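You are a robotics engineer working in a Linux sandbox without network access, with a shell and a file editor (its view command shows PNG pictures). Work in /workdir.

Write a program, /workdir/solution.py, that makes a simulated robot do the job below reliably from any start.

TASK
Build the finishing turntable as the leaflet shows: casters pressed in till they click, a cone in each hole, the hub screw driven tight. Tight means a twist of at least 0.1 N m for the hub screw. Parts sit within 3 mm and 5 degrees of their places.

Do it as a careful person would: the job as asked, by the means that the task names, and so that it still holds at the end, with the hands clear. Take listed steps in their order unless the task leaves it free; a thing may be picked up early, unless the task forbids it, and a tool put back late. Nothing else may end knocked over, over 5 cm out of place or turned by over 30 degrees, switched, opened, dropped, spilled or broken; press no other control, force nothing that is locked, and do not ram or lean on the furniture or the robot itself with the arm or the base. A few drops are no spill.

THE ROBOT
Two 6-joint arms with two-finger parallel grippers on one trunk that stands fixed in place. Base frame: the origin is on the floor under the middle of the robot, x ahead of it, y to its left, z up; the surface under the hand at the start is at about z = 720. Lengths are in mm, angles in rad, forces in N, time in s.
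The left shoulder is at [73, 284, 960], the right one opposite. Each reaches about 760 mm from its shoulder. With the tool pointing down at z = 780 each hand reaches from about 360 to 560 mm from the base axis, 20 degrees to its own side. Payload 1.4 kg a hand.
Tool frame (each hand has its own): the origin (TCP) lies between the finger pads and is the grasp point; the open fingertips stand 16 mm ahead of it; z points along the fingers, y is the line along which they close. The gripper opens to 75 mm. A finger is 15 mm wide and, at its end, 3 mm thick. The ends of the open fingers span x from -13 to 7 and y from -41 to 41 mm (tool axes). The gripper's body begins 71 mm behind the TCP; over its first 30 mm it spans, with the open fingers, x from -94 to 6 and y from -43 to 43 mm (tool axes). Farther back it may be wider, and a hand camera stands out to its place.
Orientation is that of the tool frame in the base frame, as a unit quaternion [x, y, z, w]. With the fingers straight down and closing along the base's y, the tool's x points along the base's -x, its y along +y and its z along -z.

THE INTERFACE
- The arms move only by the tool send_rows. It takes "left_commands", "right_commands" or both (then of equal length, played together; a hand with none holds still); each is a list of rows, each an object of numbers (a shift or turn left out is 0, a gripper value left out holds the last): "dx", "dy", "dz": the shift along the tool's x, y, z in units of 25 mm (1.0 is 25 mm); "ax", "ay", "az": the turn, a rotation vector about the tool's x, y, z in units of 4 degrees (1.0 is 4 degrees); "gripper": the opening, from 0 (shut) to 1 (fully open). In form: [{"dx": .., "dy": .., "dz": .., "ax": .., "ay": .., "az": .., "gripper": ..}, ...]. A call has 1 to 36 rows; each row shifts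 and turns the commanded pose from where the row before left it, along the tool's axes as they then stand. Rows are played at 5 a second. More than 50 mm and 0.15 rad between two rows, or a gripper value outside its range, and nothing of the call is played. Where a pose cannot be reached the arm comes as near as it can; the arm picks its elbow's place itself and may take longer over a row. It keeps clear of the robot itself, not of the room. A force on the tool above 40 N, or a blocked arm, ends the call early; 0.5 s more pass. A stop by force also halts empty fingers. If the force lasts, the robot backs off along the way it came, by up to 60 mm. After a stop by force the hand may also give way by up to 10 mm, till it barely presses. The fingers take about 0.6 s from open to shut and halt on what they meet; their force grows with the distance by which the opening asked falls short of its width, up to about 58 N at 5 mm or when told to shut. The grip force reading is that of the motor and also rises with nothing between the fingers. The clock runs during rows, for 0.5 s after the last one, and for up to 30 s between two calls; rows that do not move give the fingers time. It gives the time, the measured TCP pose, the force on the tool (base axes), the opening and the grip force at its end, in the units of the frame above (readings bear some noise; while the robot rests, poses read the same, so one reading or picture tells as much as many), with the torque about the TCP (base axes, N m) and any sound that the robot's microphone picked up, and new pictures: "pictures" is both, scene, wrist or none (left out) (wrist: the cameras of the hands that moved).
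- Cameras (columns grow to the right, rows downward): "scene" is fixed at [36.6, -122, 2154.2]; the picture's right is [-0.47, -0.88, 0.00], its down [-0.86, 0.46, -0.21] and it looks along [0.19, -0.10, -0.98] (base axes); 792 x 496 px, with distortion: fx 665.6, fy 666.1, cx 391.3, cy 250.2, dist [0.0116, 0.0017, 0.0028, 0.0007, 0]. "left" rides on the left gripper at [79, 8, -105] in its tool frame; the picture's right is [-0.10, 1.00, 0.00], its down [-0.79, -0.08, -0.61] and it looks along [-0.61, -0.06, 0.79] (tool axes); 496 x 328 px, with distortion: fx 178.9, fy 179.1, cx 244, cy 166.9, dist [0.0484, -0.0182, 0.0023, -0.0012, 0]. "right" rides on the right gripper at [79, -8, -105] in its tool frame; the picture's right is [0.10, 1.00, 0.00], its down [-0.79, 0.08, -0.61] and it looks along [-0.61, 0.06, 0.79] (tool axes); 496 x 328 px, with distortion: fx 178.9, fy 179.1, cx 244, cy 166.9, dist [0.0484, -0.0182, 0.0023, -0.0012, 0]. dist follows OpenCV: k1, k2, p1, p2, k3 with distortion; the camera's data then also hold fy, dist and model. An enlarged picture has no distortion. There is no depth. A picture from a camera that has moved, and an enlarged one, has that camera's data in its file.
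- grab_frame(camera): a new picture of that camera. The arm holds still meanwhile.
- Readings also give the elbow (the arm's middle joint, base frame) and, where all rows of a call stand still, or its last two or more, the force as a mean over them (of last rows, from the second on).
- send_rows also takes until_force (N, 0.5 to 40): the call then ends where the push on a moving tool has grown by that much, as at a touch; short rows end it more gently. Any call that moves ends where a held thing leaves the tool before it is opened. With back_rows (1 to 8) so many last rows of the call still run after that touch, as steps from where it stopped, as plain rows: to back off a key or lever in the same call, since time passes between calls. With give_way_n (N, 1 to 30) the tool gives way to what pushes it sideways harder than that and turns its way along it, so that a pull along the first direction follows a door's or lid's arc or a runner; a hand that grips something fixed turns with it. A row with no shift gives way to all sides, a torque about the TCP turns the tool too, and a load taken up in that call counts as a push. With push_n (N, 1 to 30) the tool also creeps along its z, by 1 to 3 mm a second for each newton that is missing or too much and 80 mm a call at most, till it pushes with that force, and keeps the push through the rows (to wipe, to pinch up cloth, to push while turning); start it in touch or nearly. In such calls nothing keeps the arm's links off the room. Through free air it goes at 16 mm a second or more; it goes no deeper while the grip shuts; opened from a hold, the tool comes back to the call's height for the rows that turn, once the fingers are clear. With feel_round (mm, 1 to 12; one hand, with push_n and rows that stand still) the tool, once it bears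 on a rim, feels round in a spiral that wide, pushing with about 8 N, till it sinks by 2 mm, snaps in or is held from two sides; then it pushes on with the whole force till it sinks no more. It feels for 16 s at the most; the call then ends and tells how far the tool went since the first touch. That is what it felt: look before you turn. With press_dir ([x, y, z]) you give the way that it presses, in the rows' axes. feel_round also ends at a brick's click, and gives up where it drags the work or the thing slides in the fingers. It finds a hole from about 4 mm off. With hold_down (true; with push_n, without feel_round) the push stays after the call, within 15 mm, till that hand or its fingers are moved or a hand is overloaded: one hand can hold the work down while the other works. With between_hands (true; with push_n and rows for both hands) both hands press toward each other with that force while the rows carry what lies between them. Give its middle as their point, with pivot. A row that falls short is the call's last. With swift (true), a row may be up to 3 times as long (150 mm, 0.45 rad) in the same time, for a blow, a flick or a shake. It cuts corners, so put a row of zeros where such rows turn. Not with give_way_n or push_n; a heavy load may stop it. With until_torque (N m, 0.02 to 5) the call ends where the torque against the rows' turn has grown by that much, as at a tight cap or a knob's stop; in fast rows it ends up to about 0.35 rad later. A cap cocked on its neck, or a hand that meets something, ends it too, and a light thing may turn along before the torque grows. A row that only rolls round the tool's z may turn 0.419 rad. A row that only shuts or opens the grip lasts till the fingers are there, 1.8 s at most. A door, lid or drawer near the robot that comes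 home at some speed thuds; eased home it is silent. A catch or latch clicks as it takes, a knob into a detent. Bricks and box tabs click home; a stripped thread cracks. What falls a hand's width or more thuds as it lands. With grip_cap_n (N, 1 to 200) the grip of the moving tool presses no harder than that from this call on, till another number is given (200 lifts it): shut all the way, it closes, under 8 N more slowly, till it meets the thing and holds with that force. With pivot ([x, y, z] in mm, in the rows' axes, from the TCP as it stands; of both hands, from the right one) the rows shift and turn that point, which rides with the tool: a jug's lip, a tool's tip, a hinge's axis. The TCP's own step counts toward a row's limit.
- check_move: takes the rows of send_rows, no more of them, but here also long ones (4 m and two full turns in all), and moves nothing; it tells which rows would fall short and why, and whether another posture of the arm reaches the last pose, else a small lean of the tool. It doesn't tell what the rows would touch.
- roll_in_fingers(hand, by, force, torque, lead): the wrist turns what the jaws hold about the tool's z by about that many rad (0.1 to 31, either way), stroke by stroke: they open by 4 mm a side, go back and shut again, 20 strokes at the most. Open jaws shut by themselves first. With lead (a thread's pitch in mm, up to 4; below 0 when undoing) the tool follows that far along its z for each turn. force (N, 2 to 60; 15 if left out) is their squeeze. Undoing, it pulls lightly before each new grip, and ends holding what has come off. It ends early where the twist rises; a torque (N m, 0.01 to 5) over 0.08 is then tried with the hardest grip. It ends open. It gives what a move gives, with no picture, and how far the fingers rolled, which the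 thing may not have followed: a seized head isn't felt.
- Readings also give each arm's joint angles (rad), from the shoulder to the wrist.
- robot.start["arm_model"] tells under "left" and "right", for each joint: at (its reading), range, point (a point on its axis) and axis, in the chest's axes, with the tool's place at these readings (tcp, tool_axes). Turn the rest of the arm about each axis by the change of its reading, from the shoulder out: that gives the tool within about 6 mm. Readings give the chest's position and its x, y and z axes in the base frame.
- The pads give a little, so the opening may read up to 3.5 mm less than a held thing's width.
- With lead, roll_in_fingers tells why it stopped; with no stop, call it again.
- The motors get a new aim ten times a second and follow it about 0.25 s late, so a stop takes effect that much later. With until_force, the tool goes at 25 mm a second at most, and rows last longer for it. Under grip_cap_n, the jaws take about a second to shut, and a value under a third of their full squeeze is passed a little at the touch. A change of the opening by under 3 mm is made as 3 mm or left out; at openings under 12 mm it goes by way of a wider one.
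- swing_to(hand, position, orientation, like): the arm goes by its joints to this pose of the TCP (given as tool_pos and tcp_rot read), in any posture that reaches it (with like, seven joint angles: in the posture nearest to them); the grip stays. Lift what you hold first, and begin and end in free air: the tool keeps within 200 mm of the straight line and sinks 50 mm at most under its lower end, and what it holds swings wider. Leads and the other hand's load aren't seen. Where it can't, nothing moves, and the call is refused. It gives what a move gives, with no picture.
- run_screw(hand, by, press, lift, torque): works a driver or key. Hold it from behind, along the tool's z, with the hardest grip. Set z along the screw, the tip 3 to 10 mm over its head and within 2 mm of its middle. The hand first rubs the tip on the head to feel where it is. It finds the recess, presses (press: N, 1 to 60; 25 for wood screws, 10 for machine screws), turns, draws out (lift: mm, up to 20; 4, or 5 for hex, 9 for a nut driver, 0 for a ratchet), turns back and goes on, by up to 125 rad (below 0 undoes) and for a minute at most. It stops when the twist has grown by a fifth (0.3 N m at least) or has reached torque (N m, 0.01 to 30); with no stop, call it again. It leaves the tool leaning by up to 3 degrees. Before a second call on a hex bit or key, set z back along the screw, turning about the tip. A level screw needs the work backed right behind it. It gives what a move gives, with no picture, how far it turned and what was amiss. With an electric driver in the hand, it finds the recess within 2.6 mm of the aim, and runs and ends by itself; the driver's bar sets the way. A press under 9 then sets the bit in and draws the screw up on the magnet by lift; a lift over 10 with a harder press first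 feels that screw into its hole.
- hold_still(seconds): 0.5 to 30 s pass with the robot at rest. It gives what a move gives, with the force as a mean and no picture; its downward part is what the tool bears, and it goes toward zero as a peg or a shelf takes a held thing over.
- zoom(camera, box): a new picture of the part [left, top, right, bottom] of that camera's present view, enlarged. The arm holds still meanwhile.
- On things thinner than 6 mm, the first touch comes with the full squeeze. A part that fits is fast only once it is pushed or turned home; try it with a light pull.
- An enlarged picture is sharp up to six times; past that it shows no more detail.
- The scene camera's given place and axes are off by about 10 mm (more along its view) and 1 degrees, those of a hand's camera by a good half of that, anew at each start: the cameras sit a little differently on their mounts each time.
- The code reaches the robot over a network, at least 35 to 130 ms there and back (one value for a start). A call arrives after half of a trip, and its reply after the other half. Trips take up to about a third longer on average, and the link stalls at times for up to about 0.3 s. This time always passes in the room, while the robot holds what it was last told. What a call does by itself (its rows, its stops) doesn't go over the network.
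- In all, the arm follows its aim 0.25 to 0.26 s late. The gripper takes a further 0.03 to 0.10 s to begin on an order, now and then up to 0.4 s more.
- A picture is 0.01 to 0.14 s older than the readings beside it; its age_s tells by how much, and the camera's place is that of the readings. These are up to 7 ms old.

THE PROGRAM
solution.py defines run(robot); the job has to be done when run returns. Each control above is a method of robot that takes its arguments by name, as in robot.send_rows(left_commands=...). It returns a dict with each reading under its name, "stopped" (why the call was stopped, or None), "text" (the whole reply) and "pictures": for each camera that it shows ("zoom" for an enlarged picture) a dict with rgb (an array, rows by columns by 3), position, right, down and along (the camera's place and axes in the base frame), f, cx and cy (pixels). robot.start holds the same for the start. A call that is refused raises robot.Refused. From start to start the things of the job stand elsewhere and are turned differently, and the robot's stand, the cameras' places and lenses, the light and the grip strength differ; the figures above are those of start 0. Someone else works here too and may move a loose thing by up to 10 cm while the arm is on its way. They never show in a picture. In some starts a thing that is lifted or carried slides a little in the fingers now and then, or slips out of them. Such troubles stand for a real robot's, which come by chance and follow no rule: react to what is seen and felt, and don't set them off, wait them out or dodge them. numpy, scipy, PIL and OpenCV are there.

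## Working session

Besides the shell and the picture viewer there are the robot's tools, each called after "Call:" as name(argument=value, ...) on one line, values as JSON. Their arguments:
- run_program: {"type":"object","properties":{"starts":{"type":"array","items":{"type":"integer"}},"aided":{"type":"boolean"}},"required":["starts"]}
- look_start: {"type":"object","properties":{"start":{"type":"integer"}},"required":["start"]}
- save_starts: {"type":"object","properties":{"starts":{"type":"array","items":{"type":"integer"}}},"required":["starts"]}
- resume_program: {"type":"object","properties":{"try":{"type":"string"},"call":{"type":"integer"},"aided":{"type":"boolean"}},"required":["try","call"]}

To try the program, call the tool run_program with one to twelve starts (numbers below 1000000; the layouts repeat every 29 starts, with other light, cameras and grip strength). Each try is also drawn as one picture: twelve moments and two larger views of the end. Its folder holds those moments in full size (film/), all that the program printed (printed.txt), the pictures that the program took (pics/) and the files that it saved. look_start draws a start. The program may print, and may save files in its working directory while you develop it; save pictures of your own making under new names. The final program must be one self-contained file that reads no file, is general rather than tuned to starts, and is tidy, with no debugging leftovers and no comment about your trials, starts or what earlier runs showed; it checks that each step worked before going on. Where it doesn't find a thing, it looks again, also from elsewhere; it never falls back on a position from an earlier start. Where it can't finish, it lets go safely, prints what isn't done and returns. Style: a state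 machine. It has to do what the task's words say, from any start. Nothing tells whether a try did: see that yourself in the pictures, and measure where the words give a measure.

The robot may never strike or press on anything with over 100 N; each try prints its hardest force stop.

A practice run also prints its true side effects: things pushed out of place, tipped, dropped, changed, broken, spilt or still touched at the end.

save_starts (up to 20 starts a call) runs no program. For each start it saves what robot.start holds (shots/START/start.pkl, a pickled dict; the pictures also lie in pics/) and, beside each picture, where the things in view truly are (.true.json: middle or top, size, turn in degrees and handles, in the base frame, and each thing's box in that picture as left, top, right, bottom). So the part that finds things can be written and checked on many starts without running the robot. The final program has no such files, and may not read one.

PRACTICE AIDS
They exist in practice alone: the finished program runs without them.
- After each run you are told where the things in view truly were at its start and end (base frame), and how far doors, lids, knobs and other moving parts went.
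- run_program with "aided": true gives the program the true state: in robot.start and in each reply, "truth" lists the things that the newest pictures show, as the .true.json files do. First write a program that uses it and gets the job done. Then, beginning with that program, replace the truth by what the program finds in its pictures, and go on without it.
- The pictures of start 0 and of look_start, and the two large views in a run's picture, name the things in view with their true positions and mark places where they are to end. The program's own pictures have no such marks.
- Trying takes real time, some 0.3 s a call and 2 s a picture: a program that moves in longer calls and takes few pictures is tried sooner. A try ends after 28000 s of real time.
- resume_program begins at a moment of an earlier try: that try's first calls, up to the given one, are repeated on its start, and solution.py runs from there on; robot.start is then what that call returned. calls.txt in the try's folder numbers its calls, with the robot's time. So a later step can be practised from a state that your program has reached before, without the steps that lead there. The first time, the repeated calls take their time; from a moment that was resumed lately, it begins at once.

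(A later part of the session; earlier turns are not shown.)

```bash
        self.scene = Scene()
        self.calibration = Calibration({hand: inverse(read_pose(start, hand)) @ picture_pose(start["pictures"][hand])
                                        for hand in SIDES})
        self.arms = {hand: Hand(robot, hand, self.calibration, self.scene) for hand in SIDES}
        self.survey = []

    def other(self, arm):
        return self.arms["left" if arm.hand == "right" else "right"]

    def make_way(self, arm):
        """Park the other arm unless it holds something, and tell the scene where to reckon with the arms."""
        other = self.other(arm)
        if not other.held:
            arm.note_place(arm.q)
            other.park()
        arm.note_place(arm.parked)
        other.note_place(other.q if other.held else other.parked)

    def view_of(self, arm, target, distance, radius, opening=None, **wishes):
        """A picture of a point from a well-chosen place, or None if the arm has none."""
        self.make_way(arm)
        q = arm.viewpoint(target, distance, **wishes)[0]
        if q is None:
            return None
        arm.travel(q, opening)
        return arm.look(target, radius)

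    def sight(self, target, distance, radius, **wishes):
        """A picture of a point by the nearest empty hand that gets one."""
        for arm in sorted(self.arms.values(), key=lambda arm: length(target - shoulder(arm.side))):
            view = None if arm.held else self.view_of(arm, target, distance, radius, **wishes)
            if view:
                return view
        raise Trouble(f"no camera gets a sight of {target.round()}")

    # ------------------------------------------------------------ the first look round

    def sweep(self, height):
        """Pictures of the whole table from high above it."""
        views = []
        for arm in self.arms.values():
            self.make_way(arm)
            for x, y, pitch in self.STATIONS:
                pose = hand_pose([x, y * arm.side, self.STATION_HEIGHT + height], 0, pitch)
                arm.follow(arm.between(arm.q, joints_for(arm.side, pose)), arm.FULL_OPENING)
                views += [arm.picture(tile) for tile in self.TILES]
            arm.follow(arm.between(arm.q, arm.parked))
        return views

    def calibrate(self, views):
        """Learn the arms' errors from the plates that these views show, and place those plates in the scene."""
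        calibration = self.calibration
        self.survey += views
        for view in views:
            calibration.locate(view)
            holes = find_holes(view, TABLE + 18)
            for plate in self.HOLED:
                fit = find_plate(plate, view, holes, TABLE)
                if fit:
                    calibration.add(view, plate, fit)
        calibration.solve()
        for view in self.survey:
            calibration.locate(view)
        for plate, spot in calibration.latest.items():
            self.scene.set_fixture(plate, calibration.spots[spot])

    def place_fixtures(self):
        """Find the trays and the driver in the survey, and map what else stands about."""
        scene = self.scene
        for tray in (CASTER_TRAY, CONE_TRAY, HUB_TRAY):
            if tray not in self.calibration.latest:
                scene.fixtures.pop(tray, None)
                fit = find_outline(tray, self.survey, scene.covered(scene.fixtures.values(), 4), TABLE, range(0, 180, 5))
                if fit and fit.support > 0.35:
                    scene.set_fixture(tray, fit.pose)
        for shape, pose in zip((BLOCK, DRIVER), find_driver(self.survey) or ()):
            scene.set_fixture(shape, pose)
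        scene.map_clutter(self.survey)

    def study_base(self):
        """Look at the base with both hands from several sides, which ties the arms to each other."""
        for arm in self.arms.values():
            views = []
            for slant, opening in ((30, 42), (30, 20), (45, 68), (10, 75)):
                target = self.scene.fixtures[BASE].middle
                view = self.view_of(arm, target, 320, 125, opening, slant=slant, unlike=views, margin=60)
                views += [view] if view else []
            self.calibration.find_fingers(arm.hand, views)
            self.calibrate(views)

    # ------------------------------------------------------------ keeping up with things

    def level_of(self, plate):
        return self.MOUNTED if self.scene.fixtures[plate].pose[2, 3] > (TABLE + self.MOUNTED) / 2 else TABLE

    def place_plate(self, plate, pose):
        """Note a plate's pose; the base stays under a mounted platter."""
        self.scene.set_fixture(plate, pose)
        if self.level_of(plate) == self.MOUNTED:
            self.scene.set_fixture(BASE, placed(self.scene.fixtures[BASE].pose, [*place(pose)[:2], TABLE]))

    def fit_plate(self, plate, view, span, spin):
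        """A plate's fit in a view, up to a span (mm) and a spin (degrees) from where it was."""
        thing = self.scene.fixtures[plate]
        before = thing.hulls()[1:] + [hull for seat in self.scene.fitted if seat.plate is plate for hull in seat.hulls()]
        before += [hull for arm in self.arms.values() if arm.held and arm.hand != view.hand
                   for hull in arm.held.shape.hulls(arm.pose @ arm.held.pose) + FINGERS.hulls(arm.pose, arm.opening)]
        view = view.without(before)
        across = np.linspace(-span, span, 9)
        x, y, angle = grid(across, across, np.arange(-spin, spin + 1, 2)).T
        poses = shift(x, y) @ thing.pose @ turn(2, np.radians(angle))
        merit = edge_score(plate.all_edges, poses, view, 1.5) - 0.01 * ((x ** 2 + y ** 2) / span ** 2 + (angle / spin) ** 2)
        start = poses[merit.argmax()]
        level = leaning([*place(start)[:2], self.level_of(plate)], np.degrees(np.arctan2(start[1, 0], start[0, 0])), 0)
        return fit_pose(plate, start, [view], spread_matrix((0.5, 0.5, 3), (3, 3, 2)), (2.5, 1.5, 1.0, 0.6), level)

    def track(self, plate, view, span=5.0, spin=6):
        """Follow a plate in a view; tells whether it was there."""
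        fit = self.fit_plate(plate, view, span, spin)
        if fit.support > 0.55:
            self.place_plate(plate, fit.pose)
        return fit.support > 0.55

    def refind(self, plate):
        """Look for a plate that is no longer where it was."""
        scene, thing, views = self.scene, self.scene.fixtures[plate], []
        for _ in range(2):
            views.append(self.sight(thing.middle, 340, 230, slant=15, unlike=views, apart=25, margin=70))
        others = [other for other in scene.fixtures.values() if length((other.middle - thing.middle)[:2]) > 30]
        ignored = scene.covered(others, 4) | scene.crowded | (length(COARSE.points(TABLE) - thing.middle) > 260)
        heading = np.degrees(np.arctan2(thing.pose[1, 0], thing.pose[0, 0]))
        fit = find_outline(plate, views, ignored, self.level_of(plate), heading + np.arange(-40, 41, 5) * (plate is BASE))
        if fit:
            self.place_plate(plate, plate.turned_like(fit.pose, thing.pose))
        if not fit or not any(self.track(plate, view, 8, 30) for view in views):
            raise Trouble(f"the {plate.name} isn't to be seen near its last place")

    def notice(self, views, wanted, near=None, radius=np.inf):
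        """Find the loose parts that views show round a point, in place of those known there."""
        scene = self.scene
        found = find_parts(scene, [Evidence(view, scene) for view in views], wanted, near, radius)
        scene.loose = [part for part in scene.loose if length((part.middle - near)[:2]) > 0.7 * radius
                       and all(new.distance(part.middle[None])[0] > 5 for new in found)]
        scene.loose += [Thing(part.shape, part.pose, part.agreement) for part in found]

    def follow_part(self, arm, part):
        """Fit a part anew in a picture by the hand that is about to take it."""
        if part.shape is PLATTER:
            there = self.track(PLATTER, arm.look(part.middle, 110), 8)
        else:
            pose, shown, agreement = relocate(self.scene, part, arm.look(part.middle, 0.65 * part.shape.extent + 14))
            there = shown < 0.3 or agreement > -0.2
            part.pose = pose if there else part.pose
        if not there:
            raise Trouble(f"the {part.shape.name} isn't under the hand")

    def measure_seat(self, seat):
        """From two sides: how far (mm, degrees) the part in a seat is off its place, and how well the pictures bear that out."""
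        wide, close = [], []
        for _ in range(2):
            wide.append(self.sight(seat.middle, 190, 120, slant=35, unlike=wide, apart=50, skip=[seat]))
            if not self.track(seat.plate, wide[-1], 8, 12):
                self.refind(seat.plate)
                raise Trouble(f"the {seat.plate.name} had moved")
            close.append(self.arms[wide[-1].hand].look(seat.middle, 36))
            close[-1].pose = inverse(seat.pose) @ close[-1].pose
        fit = fit_pose(seat, np.eye(4), close, spread_matrix(4, 3), (4.0, 2.5, 1.5, 1.0, 0.6))
        return length(carry(fit.pose, seat.shape.middle) - seat.shape.middle)[0], tilt_of(fit.pose), fit.support
E
cat > src/n_job.py <<'E'
# ---------------------------------------------------------------- the job, as a state machine

class State(Enum):
    SURVEY = auto()
    CHOOSE = auto()
    SEARCH = auto()
    EXAMINE = auto()
    TAKE = auto()
    CARRY = auto()
    SET_DOWN = auto()
    INSERT = auto()
    CLICK = auto()
    CHECK = auto()
    FETCH_DRIVER = auto()
    SEAT_BIT = auto()
    DRIVE = auto()
    RETURN_DRIVER = auto()
    FINAL_CHECK = auto()
    RECOVER = auto()
    GIVE_UP = auto()
    DONE = auto()


def leaflet(scene):
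    """All seats, in the leaflet's order."""
    return ([Seat(scene, CASTER, BASE, (*hole, 11), 10, 10) for hole in BASE.holes]
            + [Seat(scene, SLEEVE, BASE, (0, 0, 21), 46), Seat(scene, PLATTER, BASE, (0, 0, 35), 32)]
            + [Seat(scene, CONE, PLATTER, (*hole, 4), 8, 8) for hole in PLATTER.holes]
            + [Seat(scene, WASHER, PLATTER, (0, 0, 28.4), 3.6), Seat(scene, SCREW, PLATTER, (0, 0, 28), 9.4, 9.4)])


class Job:
    """Each state is a method of the same name that does one step, checks it, and gives the next state.
    Trouble in any of them leads to RECOVER."""

    PECKS = np.array([(0, 0), (0, 0), (1, 0), (-1, 0), (0, 1), (0, -1), (2, 0), (-2, 0),
                      (1.3, 1.3), (-1.3, -1.3), (1.3, -1.3), (-1.3, 1.3), (3, 0), (-3, 0)])
    ABOVE_ALL = TABLE + 96
    THREAD = 6.6
    MOST_TROUBLES, MOST_STATES, MOST_SETBACKS = 45, 500, 6

    def __init__(self, robot):
        self.robot, self.cell = robot, Cell(robot)
        self.scene = self.cell.scene
        self.free = leaflet(self.scene)
        self.washer, self.screw = self.free[-2:]
        self.arm = self.part = self.move = self.unchecked = self.driver_home = None
        self.places, self.setbacks = [], []
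        self.sweeps = self.searches = self.troubles = self.drives = self.reviews = 0
        self.balked = self.tight = self.quitting = False
        self.driven = 0.0

    def run(self):
        state, count = State.SURVEY, 0
        while state is not State.DONE and count < self.MOST_STATES + 20:
            count += 1
            state = self.step(State.GIVE_UP if count == self.MOST_STATES else state)
        missing = [f"{count} {shape.name}(s) not fitted" for shape, count in Counter(seat.shape for seat in self.free).items()]
        missing += ["the hub screw isn't tight"] * (not self.tight)
        missing += ["the driver isn't back in its block"] * (self.driver_home is not None)
        print("Not done: " + "; ".join(missing) if missing else "The turntable is built.")

    def step(self, state):
        try:
            return getattr(self, state.name.lower())()
        except (Trouble, self.robot.Refused, np.linalg.LinAlgError) as trouble:
            print(f"{state.name}: {trouble}")
            self.troubles += 1
            if state in (State.EXAMINE, State.TAKE):
                self.setbacks.append(self.part.middle)
            if state in (State.TAKE, State.INSERT, State.SET_DOWN, State.FETCH_DRIVER, State.DRIVE):
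                self.arm.shunned.append(self.arm.q)
            return State.RECOVER

    @property
    def seats(self):
        """The free seats of the leaflet's present step."""
        return [seat for seat in self.free if seat.shape is self.free[0].shape]

    @property
    def wanted(self):
        return Counter(seat.shape for seat in self.free if seat.shape is not PLATTER)

    def use(self, arm):
        self.arm = arm
        self.cell.make_way(arm)
        return arm

    def setbacks_at(self, part):
        return sum(length(part.middle - place) < 20 for place in self.setbacks)

    # ------------------------------------------------------------ finding parts

    def survey(self):
        cell = self.cell
        if self.sweeps == 3:
            return State.GIVE_UP
        self.sweeps += 1
        for arm in cell.arms.values():
            arm.swing(arm.parked)
        cell.calibrate(cell.sweep(15 * (self.sweeps - 1)))
        cell.place_fixtures()
        if any(shape not in self.scene.fixtures for shape in (BASE, PLATTER, DRIVER)):
            return State.SURVEY
        cell.study_base()
        cell.place_fixtures()
        cell.notice(cell.survey, self.wanted)
        cell.survey = None
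        return State.CHOOSE

    def choose(self):
        if not self.free:
            return State.FINAL_CHECK if self.tight else State.FETCH_DRIVER
        things = [*self.scene.loose, *self.scene.fixtures.values()]
        parts = [part for part in things if part.shape is self.free[0].shape and self.setbacks_at(part) < self.MOST_SETBACKS]
        if not parts:
            return State.GIVE_UP if self.free[0].shape is PLATTER else State.SEARCH

        def difficulty(part):
            nearest = min((length(other.middle - part.middle) for other in self.scene.loose if other is not part), default=99)
            return 3 * self.setbacks_at(part) + (tilt_of(part.pose) > 20) + (nearest < 50) - part.agreement

        self.part = min(parts, key=difficulty)
        return State.EXAMINE

    def search(self):
        """Look closely at the next place where a missing part may lie: first where one was lost, then all over."""
        if not self.places:
            if self.searches == 2:
                return State.GIVE_UP
            self.searches += 1
            rows = [grid([x], np.arange(-640, 480, 170)[::way] + 60 * self.searches - 60, [TABLE])
                    for x, way in ((280, 1), (450, -1), (620, 1))]
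            self.places = [place for place in np.concatenate(rows) if self.scene.has_room_near(place)]
        target = self.places.pop(0)
        views = [self.cell.sight(target, 290, 170, slant=10 + 12 * (self.searches // 2))]
        views += [self.cell.arms[views[0].hand].look(spot, 80) for spot in target + grid([-60, 60], [-60, 60], [0])]
        self.cell.notice(views, self.wanted, target, 150)
        return State.CHOOSE

    def examine(self):
        """Look closely at the chosen part and its neighbours, and plan its move."""
        cell, part, views = self.cell, self.part, []
        if part.shape is PLATTER:
            if not cell.track(PLATTER, cell.sight(part.middle, 280, 130, slant=15), 10, 12):
                cell.refind(PLATTER)
        else:
            for slant in (30, 12):
                views.append(cell.sight(part.middle, 170, 55, slant=slant, unlike=views, apart=30, skip=[part]))
            cell.notice(views, self.wanted, part.middle, 60)
            same = [other for other in self.scene.loose if other.shape is part.shape and length(other.middle - part.middle) < 30]
            if not same:
                self.setbacks += [part.middle] * 2
                self.places.insert(0, part.middle * [1, 1, 0] + [0, 0, TABLE])
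                return State.SEARCH
            self.part = part = min(same, key=lambda other: length(other.middle - part.middle))
        self.move = plan_move(cell, part, {arm: arm.takings(part) for arm in cell.arms.values()}, self.seats)
        if self.move is None or self.move.cost > DEAD_END:
            raise Trouble(f"no hand can move the {part.shape.name} at {part.middle.round()}")
        return State.TAKE

    # ------------------------------------------------------------ moving parts

    def take(self):
        arm, part, move = self.use(self.move.arm), self.part, self.move
        if part.shape is not PLATTER:
            part.pose = move.taking @ move.grasp
        offset = place(move.taking) - part.middle
        arm.hover(move.taking, 30, 40, move.opening)
        self.cell.follow_part(arm, part)
        arm.move(placed(move.taking, part.middle + offset + [0, 0, 4]), 15)
        for _ in range(3):
            arm.settle(placed(move.taking, part.middle + offset), arm.FINGERTIPS, 1.0, 4)
            self.cell.follow_part(arm, part)
            if length((part.middle + offset - place(arm.pose)) @ move.taking[:3, :3] * [1, 0.6, 1]) < 1.8:
                break
        arm.grip(part)
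        arm.move(raised(arm.pose, 30), 25)
        self.balked = False
        return State.CARRY

    def carry(self):
        """Bring the held part over a free seat, or over a free spot of the table, as suits the way it is held."""
        cell, arm = self.cell, self.use(self.arm)
        arm.inspect()
        part, ways = Thing(arm.held.shape, arm.pose @ arm.held.pose), {arm: arm.holding()}
        self.move = cheapest(detours(cell, part, ways, self.seats)) if self.balked else plan_move(cell, part, ways, self.seats)
        if self.move is None:
            arm.shunned, self.balked = [], not self.balked
            raise Trouble(f"there is no place for the held {part.shape.name}")
        seat = self.move.seat
        if seat is None:
            arm.hover(self.move.setting, 30, 50)
            return State.SET_DOWN
        arm.hover(self.move.setting, seat.entry + 22, max(seat.entry + 22, self.ABOVE_ALL - seat.pose[2, 3]))
        plate = self.scene.fixtures[seat.plate]
        if part.shape is PLATTER:
            there = cell.fit_plate(BASE, cell.sight(plate.middle, 320, 130, slant=60, skip=[plate]), 8, 4).support > 0.4
        else:
            there = cell.track(seat.plate, arm.look(plate.middle, 130), 10, 12)
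        if there:
            return State.INSERT
        self.use(arm).park()
        cell.refind(seat.plate)
        return State.CARRY

    def set_down(self):
        arm = self.arm
        goal = self.move.setting @ arm.held.pose
        arm.move(raised(self.move.setting, 5), 15)
        arm.aim(goal, (1.5, 4), 1.5)
        arm.sink_to(goal[2, 3] - 2.5)
        self.part = arm.let_go(arm.held.shape.width + arm.RELEASE)
        if self.part.shape is PLATTER:
            self.cell.place_plate(PLATTER, self.part.pose)
        else:
            self.scene.loose.append(self.part)
        arm.move(raised(arm.pose, 30), 25)
        return State.GIVE_UP if self.quitting else State.CHOOSE

    def insert(self):
        """Aim by sight, feel for the hole, and lower the part into it."""
        arm, seat = self.arm, self.move.seat
        blind, arm.sounds = seat.shape is PLATTER, []
        across = unit(arm.pose[:3, 1] * [1, 1, 0])
        for ahead, aside in self.PECKS * (2.2 if blind else 1.2):
            offset = shift(*(ahead * np.cross(across, [0, 0, 1]) + aside * across + [0, 0, seat.entry]))
            arm.move(raised(arm.upright_at(offset @ seat.pose), 6), 12)
            for look in range(3):
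                arm.inspect()
                if not blind and not self.cell.track(seat.plate, arm.look(self.scene.fixtures[seat.plate].middle, 130)):
                    return State.CARRY
                if arm.aim(offset @ seat.pose, (1.5, 3.5), 0.6) <= look:
                    break
            if arm.peck(seat.pose[2, 3] + seat.entry, seat.entry):
                arm.move(arm.upright_at(placed(seat.pose, [*arm.foot[:2], seat.pose[2, 3] - 3])), 6)
                if arm.foot[2] < seat.pose[2, 3] + 3.5:
                    break
                arm.relax()
        else:
            self.balked = True
            arm.move(raised(arm.upright_at(seat.pose), seat.entry + 20), 12)
            raise Trouble(f"the {seat.shape.name} didn't go into its seat")
        self.unchecked = seat
        part = arm.let_go(seat.shape.width + arm.RELEASE)
        if blind:
            self.cell.place_plate(PLATTER, placed(part.pose, place(seat.pose)))
            self.scene.fitted = [other for other in self.scene.fitted if other.shape is SLEEVE]
        else:
            self.scene.fitted.append(seat)
        arm.move(raised(arm.pose, 25), 25)
        return State.CLICK if seat.shape is CASTER else State.CHECK

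    def click(self):
        """Press a caster home with the shut fingertips, harder and harder till it clicks."""
        seat = self.unchecked
        top = seat.pose @ shift(z=CASTER.height)
        for _ in range(3):
            if any("snap" in arm.sounds for arm in self.cell.arms.values()):
                break
            push = cheapest(plan_push(arm, place(top)) for arm in self.cell.arms.values())
            arm = self.use(push.arm)
            arm.hover(push.pose, 12, 20, 0)
            if not self.cell.track(BASE, arm.look(self.scene.fixtures[BASE].middle, 130), 8):
                self.cell.refind(BASE)
                return State.CLICK
            T = placed(push.pose, place(push.pose) + place(seat.pose @ shift(z=CASTER.height)) - place(top))
            arm.settle(raised(T, 5), arm.FINGERTIPS, 0.8, 5)
            arm.move(raised(T, -3), 4)
            for _ in range(5):
                if "snap" not in arm.sounds and arm.pose[2, 3] > T[2, 3] - 6:
                    arm.press([0, 0, -6], arm.FINGERTIPS, 0.5)
            arm.relax()
            arm.move(raised(T, 25), 20)
        return self.settle_seat(any("snap" in arm.sounds for arm in self.cell.arms.values()))

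    def check(self):
        """See that the part just set in sits in its place."""
        seat = self.unchecked
        if seat.shape is PLATTER:
            if not self.cell.track(PLATTER, self.cell.sight(seat.middle, 260, 130, slant=20, skip=[self.scene.fixtures[PLATTER]]), 6, 12):
                self.cell.refind(PLATTER)
            return self.settle_seat(True)
        return self.settle_seat(self.is_seated(seat))

    def is_seated(self, seat):
        offset, tilt, support = self.cell.measure_seat(seat)
        return offset < 2.6 and tilt < 6 and support > 0.35

    def settle_seat(self, filled):
        """Count the seat just worked on as filled, or its part as a loose one again."""
        seat, self.unchecked = self.unchecked, None
        for arm in self.cell.arms.values():
            arm.sounds = []
        if filled:
            self.free.remove(seat)
            self.searches = 0
            return State.CHOOSE
        print(f"the {seat.shape.name} doesn't sit in its place")
        self.scene.fitted.remove(seat)
        self.part = Thing(seat.shape, seat.pose)
        self.scene.loose.append(self.part)
        return State.EXAMINE

    # ------------------------------------------------------------ the hub screw

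    @property
    def screw_pose(self):
        return self.screw.pose @ shift(z=-self.driven)

    @property
    def screw_top(self):
        return self.screw_pose @ shift(z=SCREW.height)

    def fetch_driver(self):
        driver = self.scene.fixtures[DRIVER]
        self.move = cheapest(move for arm in self.cell.arms.values()
                             for move in plan_driving(arm, driver_takings(arm, driver), place(self.screw_top)))
        if self.move is None:
            print("no hand can bring the driver to the screw")
            return State.GIVE_UP
        arm = self.use(self.move.arm)
        arm.travel(arm.joints(self.move.taking @ shift(z=-DRIVER.APPROACH)), self.move.opening)
        fit = fit_pose(DRIVER, driver.pose, [arm.look(driver.middle + [0, 0, 20], 130)], spread_matrix((1, 1, 5), (3, 3, 2)), (6, 3, 1.5, 1))
        if fit.support < 0.3:
            self.cell.refind_driver()
            raise Trouble("the driver wasn't in front of the hand")
        driver.pose = fit.pose
        T = driver.pose @ inverse(self.move.grasp)
        arm.move(T, 15)
        arm.settle(T, (0, 0, 0), 1.2, 4)
        arm.grip(driver)
        self.driver_home = driver.pose
        arm.move(raised(arm.pose, DRIVER.DRAW), 10)
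        return State.SEAT_BIT

    def seat_bit(self):
        """Lower the bit into the screw's recess, watched from two sides by the other hand."""
        cell, arm = self.cell, self.use(self.arm)
        self.drives += 1
        move = cheapest(plan_driving(arm, arm.holding(), place(self.screw_top)))
        if move is None or self.drives > 5:
            return State.GIVE_UP
        arm.hover(move.setting, 22, 26)
        watcher, posts = cell.other(arm), []
        for _ in range(2):
            posts.append(cell.sight(place(self.screw_top), 220, 130, slant=65, unlike=posts, apart=70, skip=[self.screw]))
        if cell.fit_plate(PLATTER, posts[-1], 8, 6).support < 0.3:
            self.use(arm).park()
            cell.refind(PLATTER)
            return State.SEAT_BIT
        posts = [view.q for view in posts]
        for look in range(30):
            top, views = self.screw_top, []
            posts.reverse()
            for q in posts:
                if abs(q - watcher.q).max() > 0.05:
                    watcher.travel(q)
                views.append(watcher.look(place(top) + [0, 0, 45], 75))
                if pin(views[-1], HEAD, self.screw_pose, [(WASHER, self.washer.pose)]) < 0.3:
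                    raise Trouble("the screw's head isn't to be seen")
            arm.read(watcher.reply)
            tip, support = find_bit(views, arm.pose @ arm.held.pose, 6 if look else 16)
            if support < 0.35:
                raise Trouble("the driver's bit isn't to be seen")
            arm.held.pose = inverse(arm.pose) @ tip
            miss, way = place(tip) - place(top), arm.sinking(place(arm.held.pose))[1]
            if length(miss[:2]) < 1.3 and miss[2] < -1.8:
                return State.DRIVE
            if length((miss + way * max(miss[2], 0))[:2]) < 1.0 and -1.8 < miss[2] < 4:
                arm.sink_to(top[2, 3] - 5)
                continue
            if not 0.5 < miss[2] < 8 or tilt_of(tip) > 3:
                arm.move(raised(arm.upright_at(top), 6), 5)
            arm.aim(top, (1.5, 4), 0.5)
        raise Trouble("the bit didn't go into the recess")

    def drive(self):
        """Press the driver, which starts it, and follow the screw down till the clutch clicks."""
        arm, point = self.arm, place(self.arm.held.pose)
        start, arm.sounds = arm.foot[2], []
        down = arm.joints(raised(arm.pose, -0.5)) - arm.joints(arm.pose)
        arm.press([0, 0, -15], point, 1.0)
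        for spell in range(26):
            arm.send([arm.order + down * (spell < 12)] * 8)
            if "click" in arm.sounds:
                break
            if spell in (14, 19):
                arm.press([0, 0, -2.5], point, 0.5)
        arm.relax()
        self.driven = float(np.clip(self.driven + start - arm.foot[2], 0, self.THREAD))
        self.tight = "click" in arm.sounds and self.driven > self.THREAD / 2
        arm.move(raised(arm.pose, 22), 8)
        return State.RETURN_DRIVER if self.tight else State.SEAT_BIT

    def return_driver(self):
        arm = self.use(self.arm)
        rim = placed(self.driver_home, [*place(self.driver_home)[:2], TABLE + BLOCK.thickness])
        arm.hover(rim @ inverse(arm.held.pose), 12, 25)
        for offset in np.r_[np.zeros((2, 3)), ring(4, 0, 6), ring(8, 0, 12)]:
            goal = shift(*offset) @ rim
            arm.move(raised(goal @ inverse(arm.held.pose), 9), 8)
            arm.aim(goal, (4, 8), 1.0)
            arm.sink_to(rim[2, 3] - 12)
            if arm.foot[2] < rim[2, 3] - 6:
                break
            arm.relax()
        else:
            raise Trouble("the bit didn't go into the block")
        arm.move(arm.upright_at(placed(rim, [*arm.foot[:2], DRIVER.REST - 2])), 10)
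        arm.let_go(arm.FULL_OPENING)
        self.scene.set_fixture(DRIVER, self.driver_home)
        self.driver_home = None
        arm.move(arm.pose @ shift(z=-DRIVER.APPROACH), 15)
        return State.GIVE_UP if self.quitting else State.FINAL_CHECK

    # ------------------------------------------------------------ endings

    def final_check(self):
        """See that the cones are still in their holes, and take the hands clear."""
        self.reviews += 1
        for seat in [seat for seat in self.scene.fitted if seat.shape is CONE and self.reviews < 0]:
            if not self.is_seated(seat):
                self.free, self.unchecked = [seat], seat
                return self.settle_seat(False)
        for arm in self.cell.arms.values():
            self.use(arm).park()
        return State.DONE

    def recover(self):
        """Find out what the hands still hold, lift them clear, and take up the job where it makes sense."""
        if self.troubles > self.MOST_TROUBLES and not self.quitting:
            return State.GIVE_UP
        if self.cell.survey is not None:
            return State.GIVE_UP if self.quitting else State.SURVEY
        for arm in self.cell.arms.values():
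            arm.rest(2)
            if arm.has_lost():
                lost, arm.held = Thing(arm.held.shape, arm.pose @ arm.held.pose), None
                print(f"the {lost.shape.name} has slipped out of the {arm.hand} hand")
                self.places.insert(0, lost.middle * [1, 1, 0] + [0, 0, TABLE])
                if lost.shape is PLATTER:
                    self.scene.set_fixture(PLATTER, placed(np.eye(4), self.places[0]))
            if arm.pose[2, 3] < self.ABOVE_ALL:
                arm.relax()
                arm.rest(3, None if arm.held else max(arm.opening, self.move.opening if self.move else 0))
                arm.rise(self.ABOVE_ALL + 10 - arm.pose[2, 3])
        if self.quitting or self.driver_home is not None and not self.arm.held:
            return State.GIVE_UP
        if self.arm and self.arm.held:
            if self.arm.held.shape is DRIVER:
                return State.RETURN_DRIVER if self.tight else State.SEAT_BIT
            return State.CARRY
        if self.unchecked:
            return State.CLICK if self.unchecked.shape is CASTER else State.CHECK
        return State.CHOOSE

    def give_up(self):
        """Put down what is held, and take the hands clear."""
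        self.quitting = self.balked = True
        held = self.arm and self.arm.held
        if held and self.troubles < self.MOST_TROUBLES + 6:
            return State.RETURN_DRIVER if held.shape is DRIVER else State.CARRY
        if self.troubles < self.MOST_TROUBLES + 9:
            for arm in self.cell.arms.values():
                self.use(arm).park()
        return State.DONE


def run(robot):
    Job(robot).run()
E
python - <<'E'
from edit import *
sub('h_scene.py',('''    def free_spots(self''','''    def has_room_near(self, point):
        return not self.crowded[COARSE.index(point + ring(70, 0, 8))].all()

    def free_spots(self'''))
sub('l_cell.py',('''    def notice(self''','''    def refind_driver(self):
        views = []
        for _ in range(2):
            views.append(self.sight(self.scene.fixtures[BLOCK].middle, 380, 230, slant=40, unlike=views, margin=70,
                                    skip=[self.scene.fixtures[BLOCK], self.scene.fixtures[DRIVER]]))
        for shape, pose in zip((BLOCK, DRIVER), find_driver(views) or ()):
            self.scene.set_fixture(shape, pose)

    def notice(self'''))
E
python build.py
```

```text
2666 lines
```

```bash
cd /workdir && ls && ls src exp dev && wc -l src/*
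```

```text
an1.py
an2.py
bak
build.py
data.py
dev
devtools.py
edit.py
exp
kin.py
lag.npy
mont.py
o.sh
pics
runs
shots
show.py
solution.py
src
start0
t1.py
t10.py
t11.py
t12.py
t13.py
t14.py
t15.py
t2.py
t3.py
t4.py
t5.py
t6.py
t7.py
t7b.py
t8.py
t9.py
truths.pkl
view
dev:
rec.py

exp:
common.py
e10.py
e11.py
e12.py
e13.py
e14.py
e15.py
e16.py
e17.py
e18.py
e19.py
e2.py
e20.py
e3.py
e4.py
e5.py
e6.py
e7.py
e8.py
e9.py
lib0.py

src:
a_geometry.py
c_view.py
d_shapes.py
e_calibration.py
f_plates.py
g_arm.py
h_scene.py
i_parts.py
j_pilot.py
k_hand.py
l_cell.py
m_plan.py
n_job.py
   159 src/a_geometry.py
   245 src/c_view.py
   287 src/d_shapes.py
   162 src/e_calibration.py
   140 src/f_plates.py
   223 src/g_arm.py
   173 src/h_scene.py
   180 src/i_parts.py
   119 src/j_pilot.py
   200 src/k_hand.py
   188 src/l_cell.py
    94 src/m_plan.py
   471 src/n_job.py
  2641 total
```

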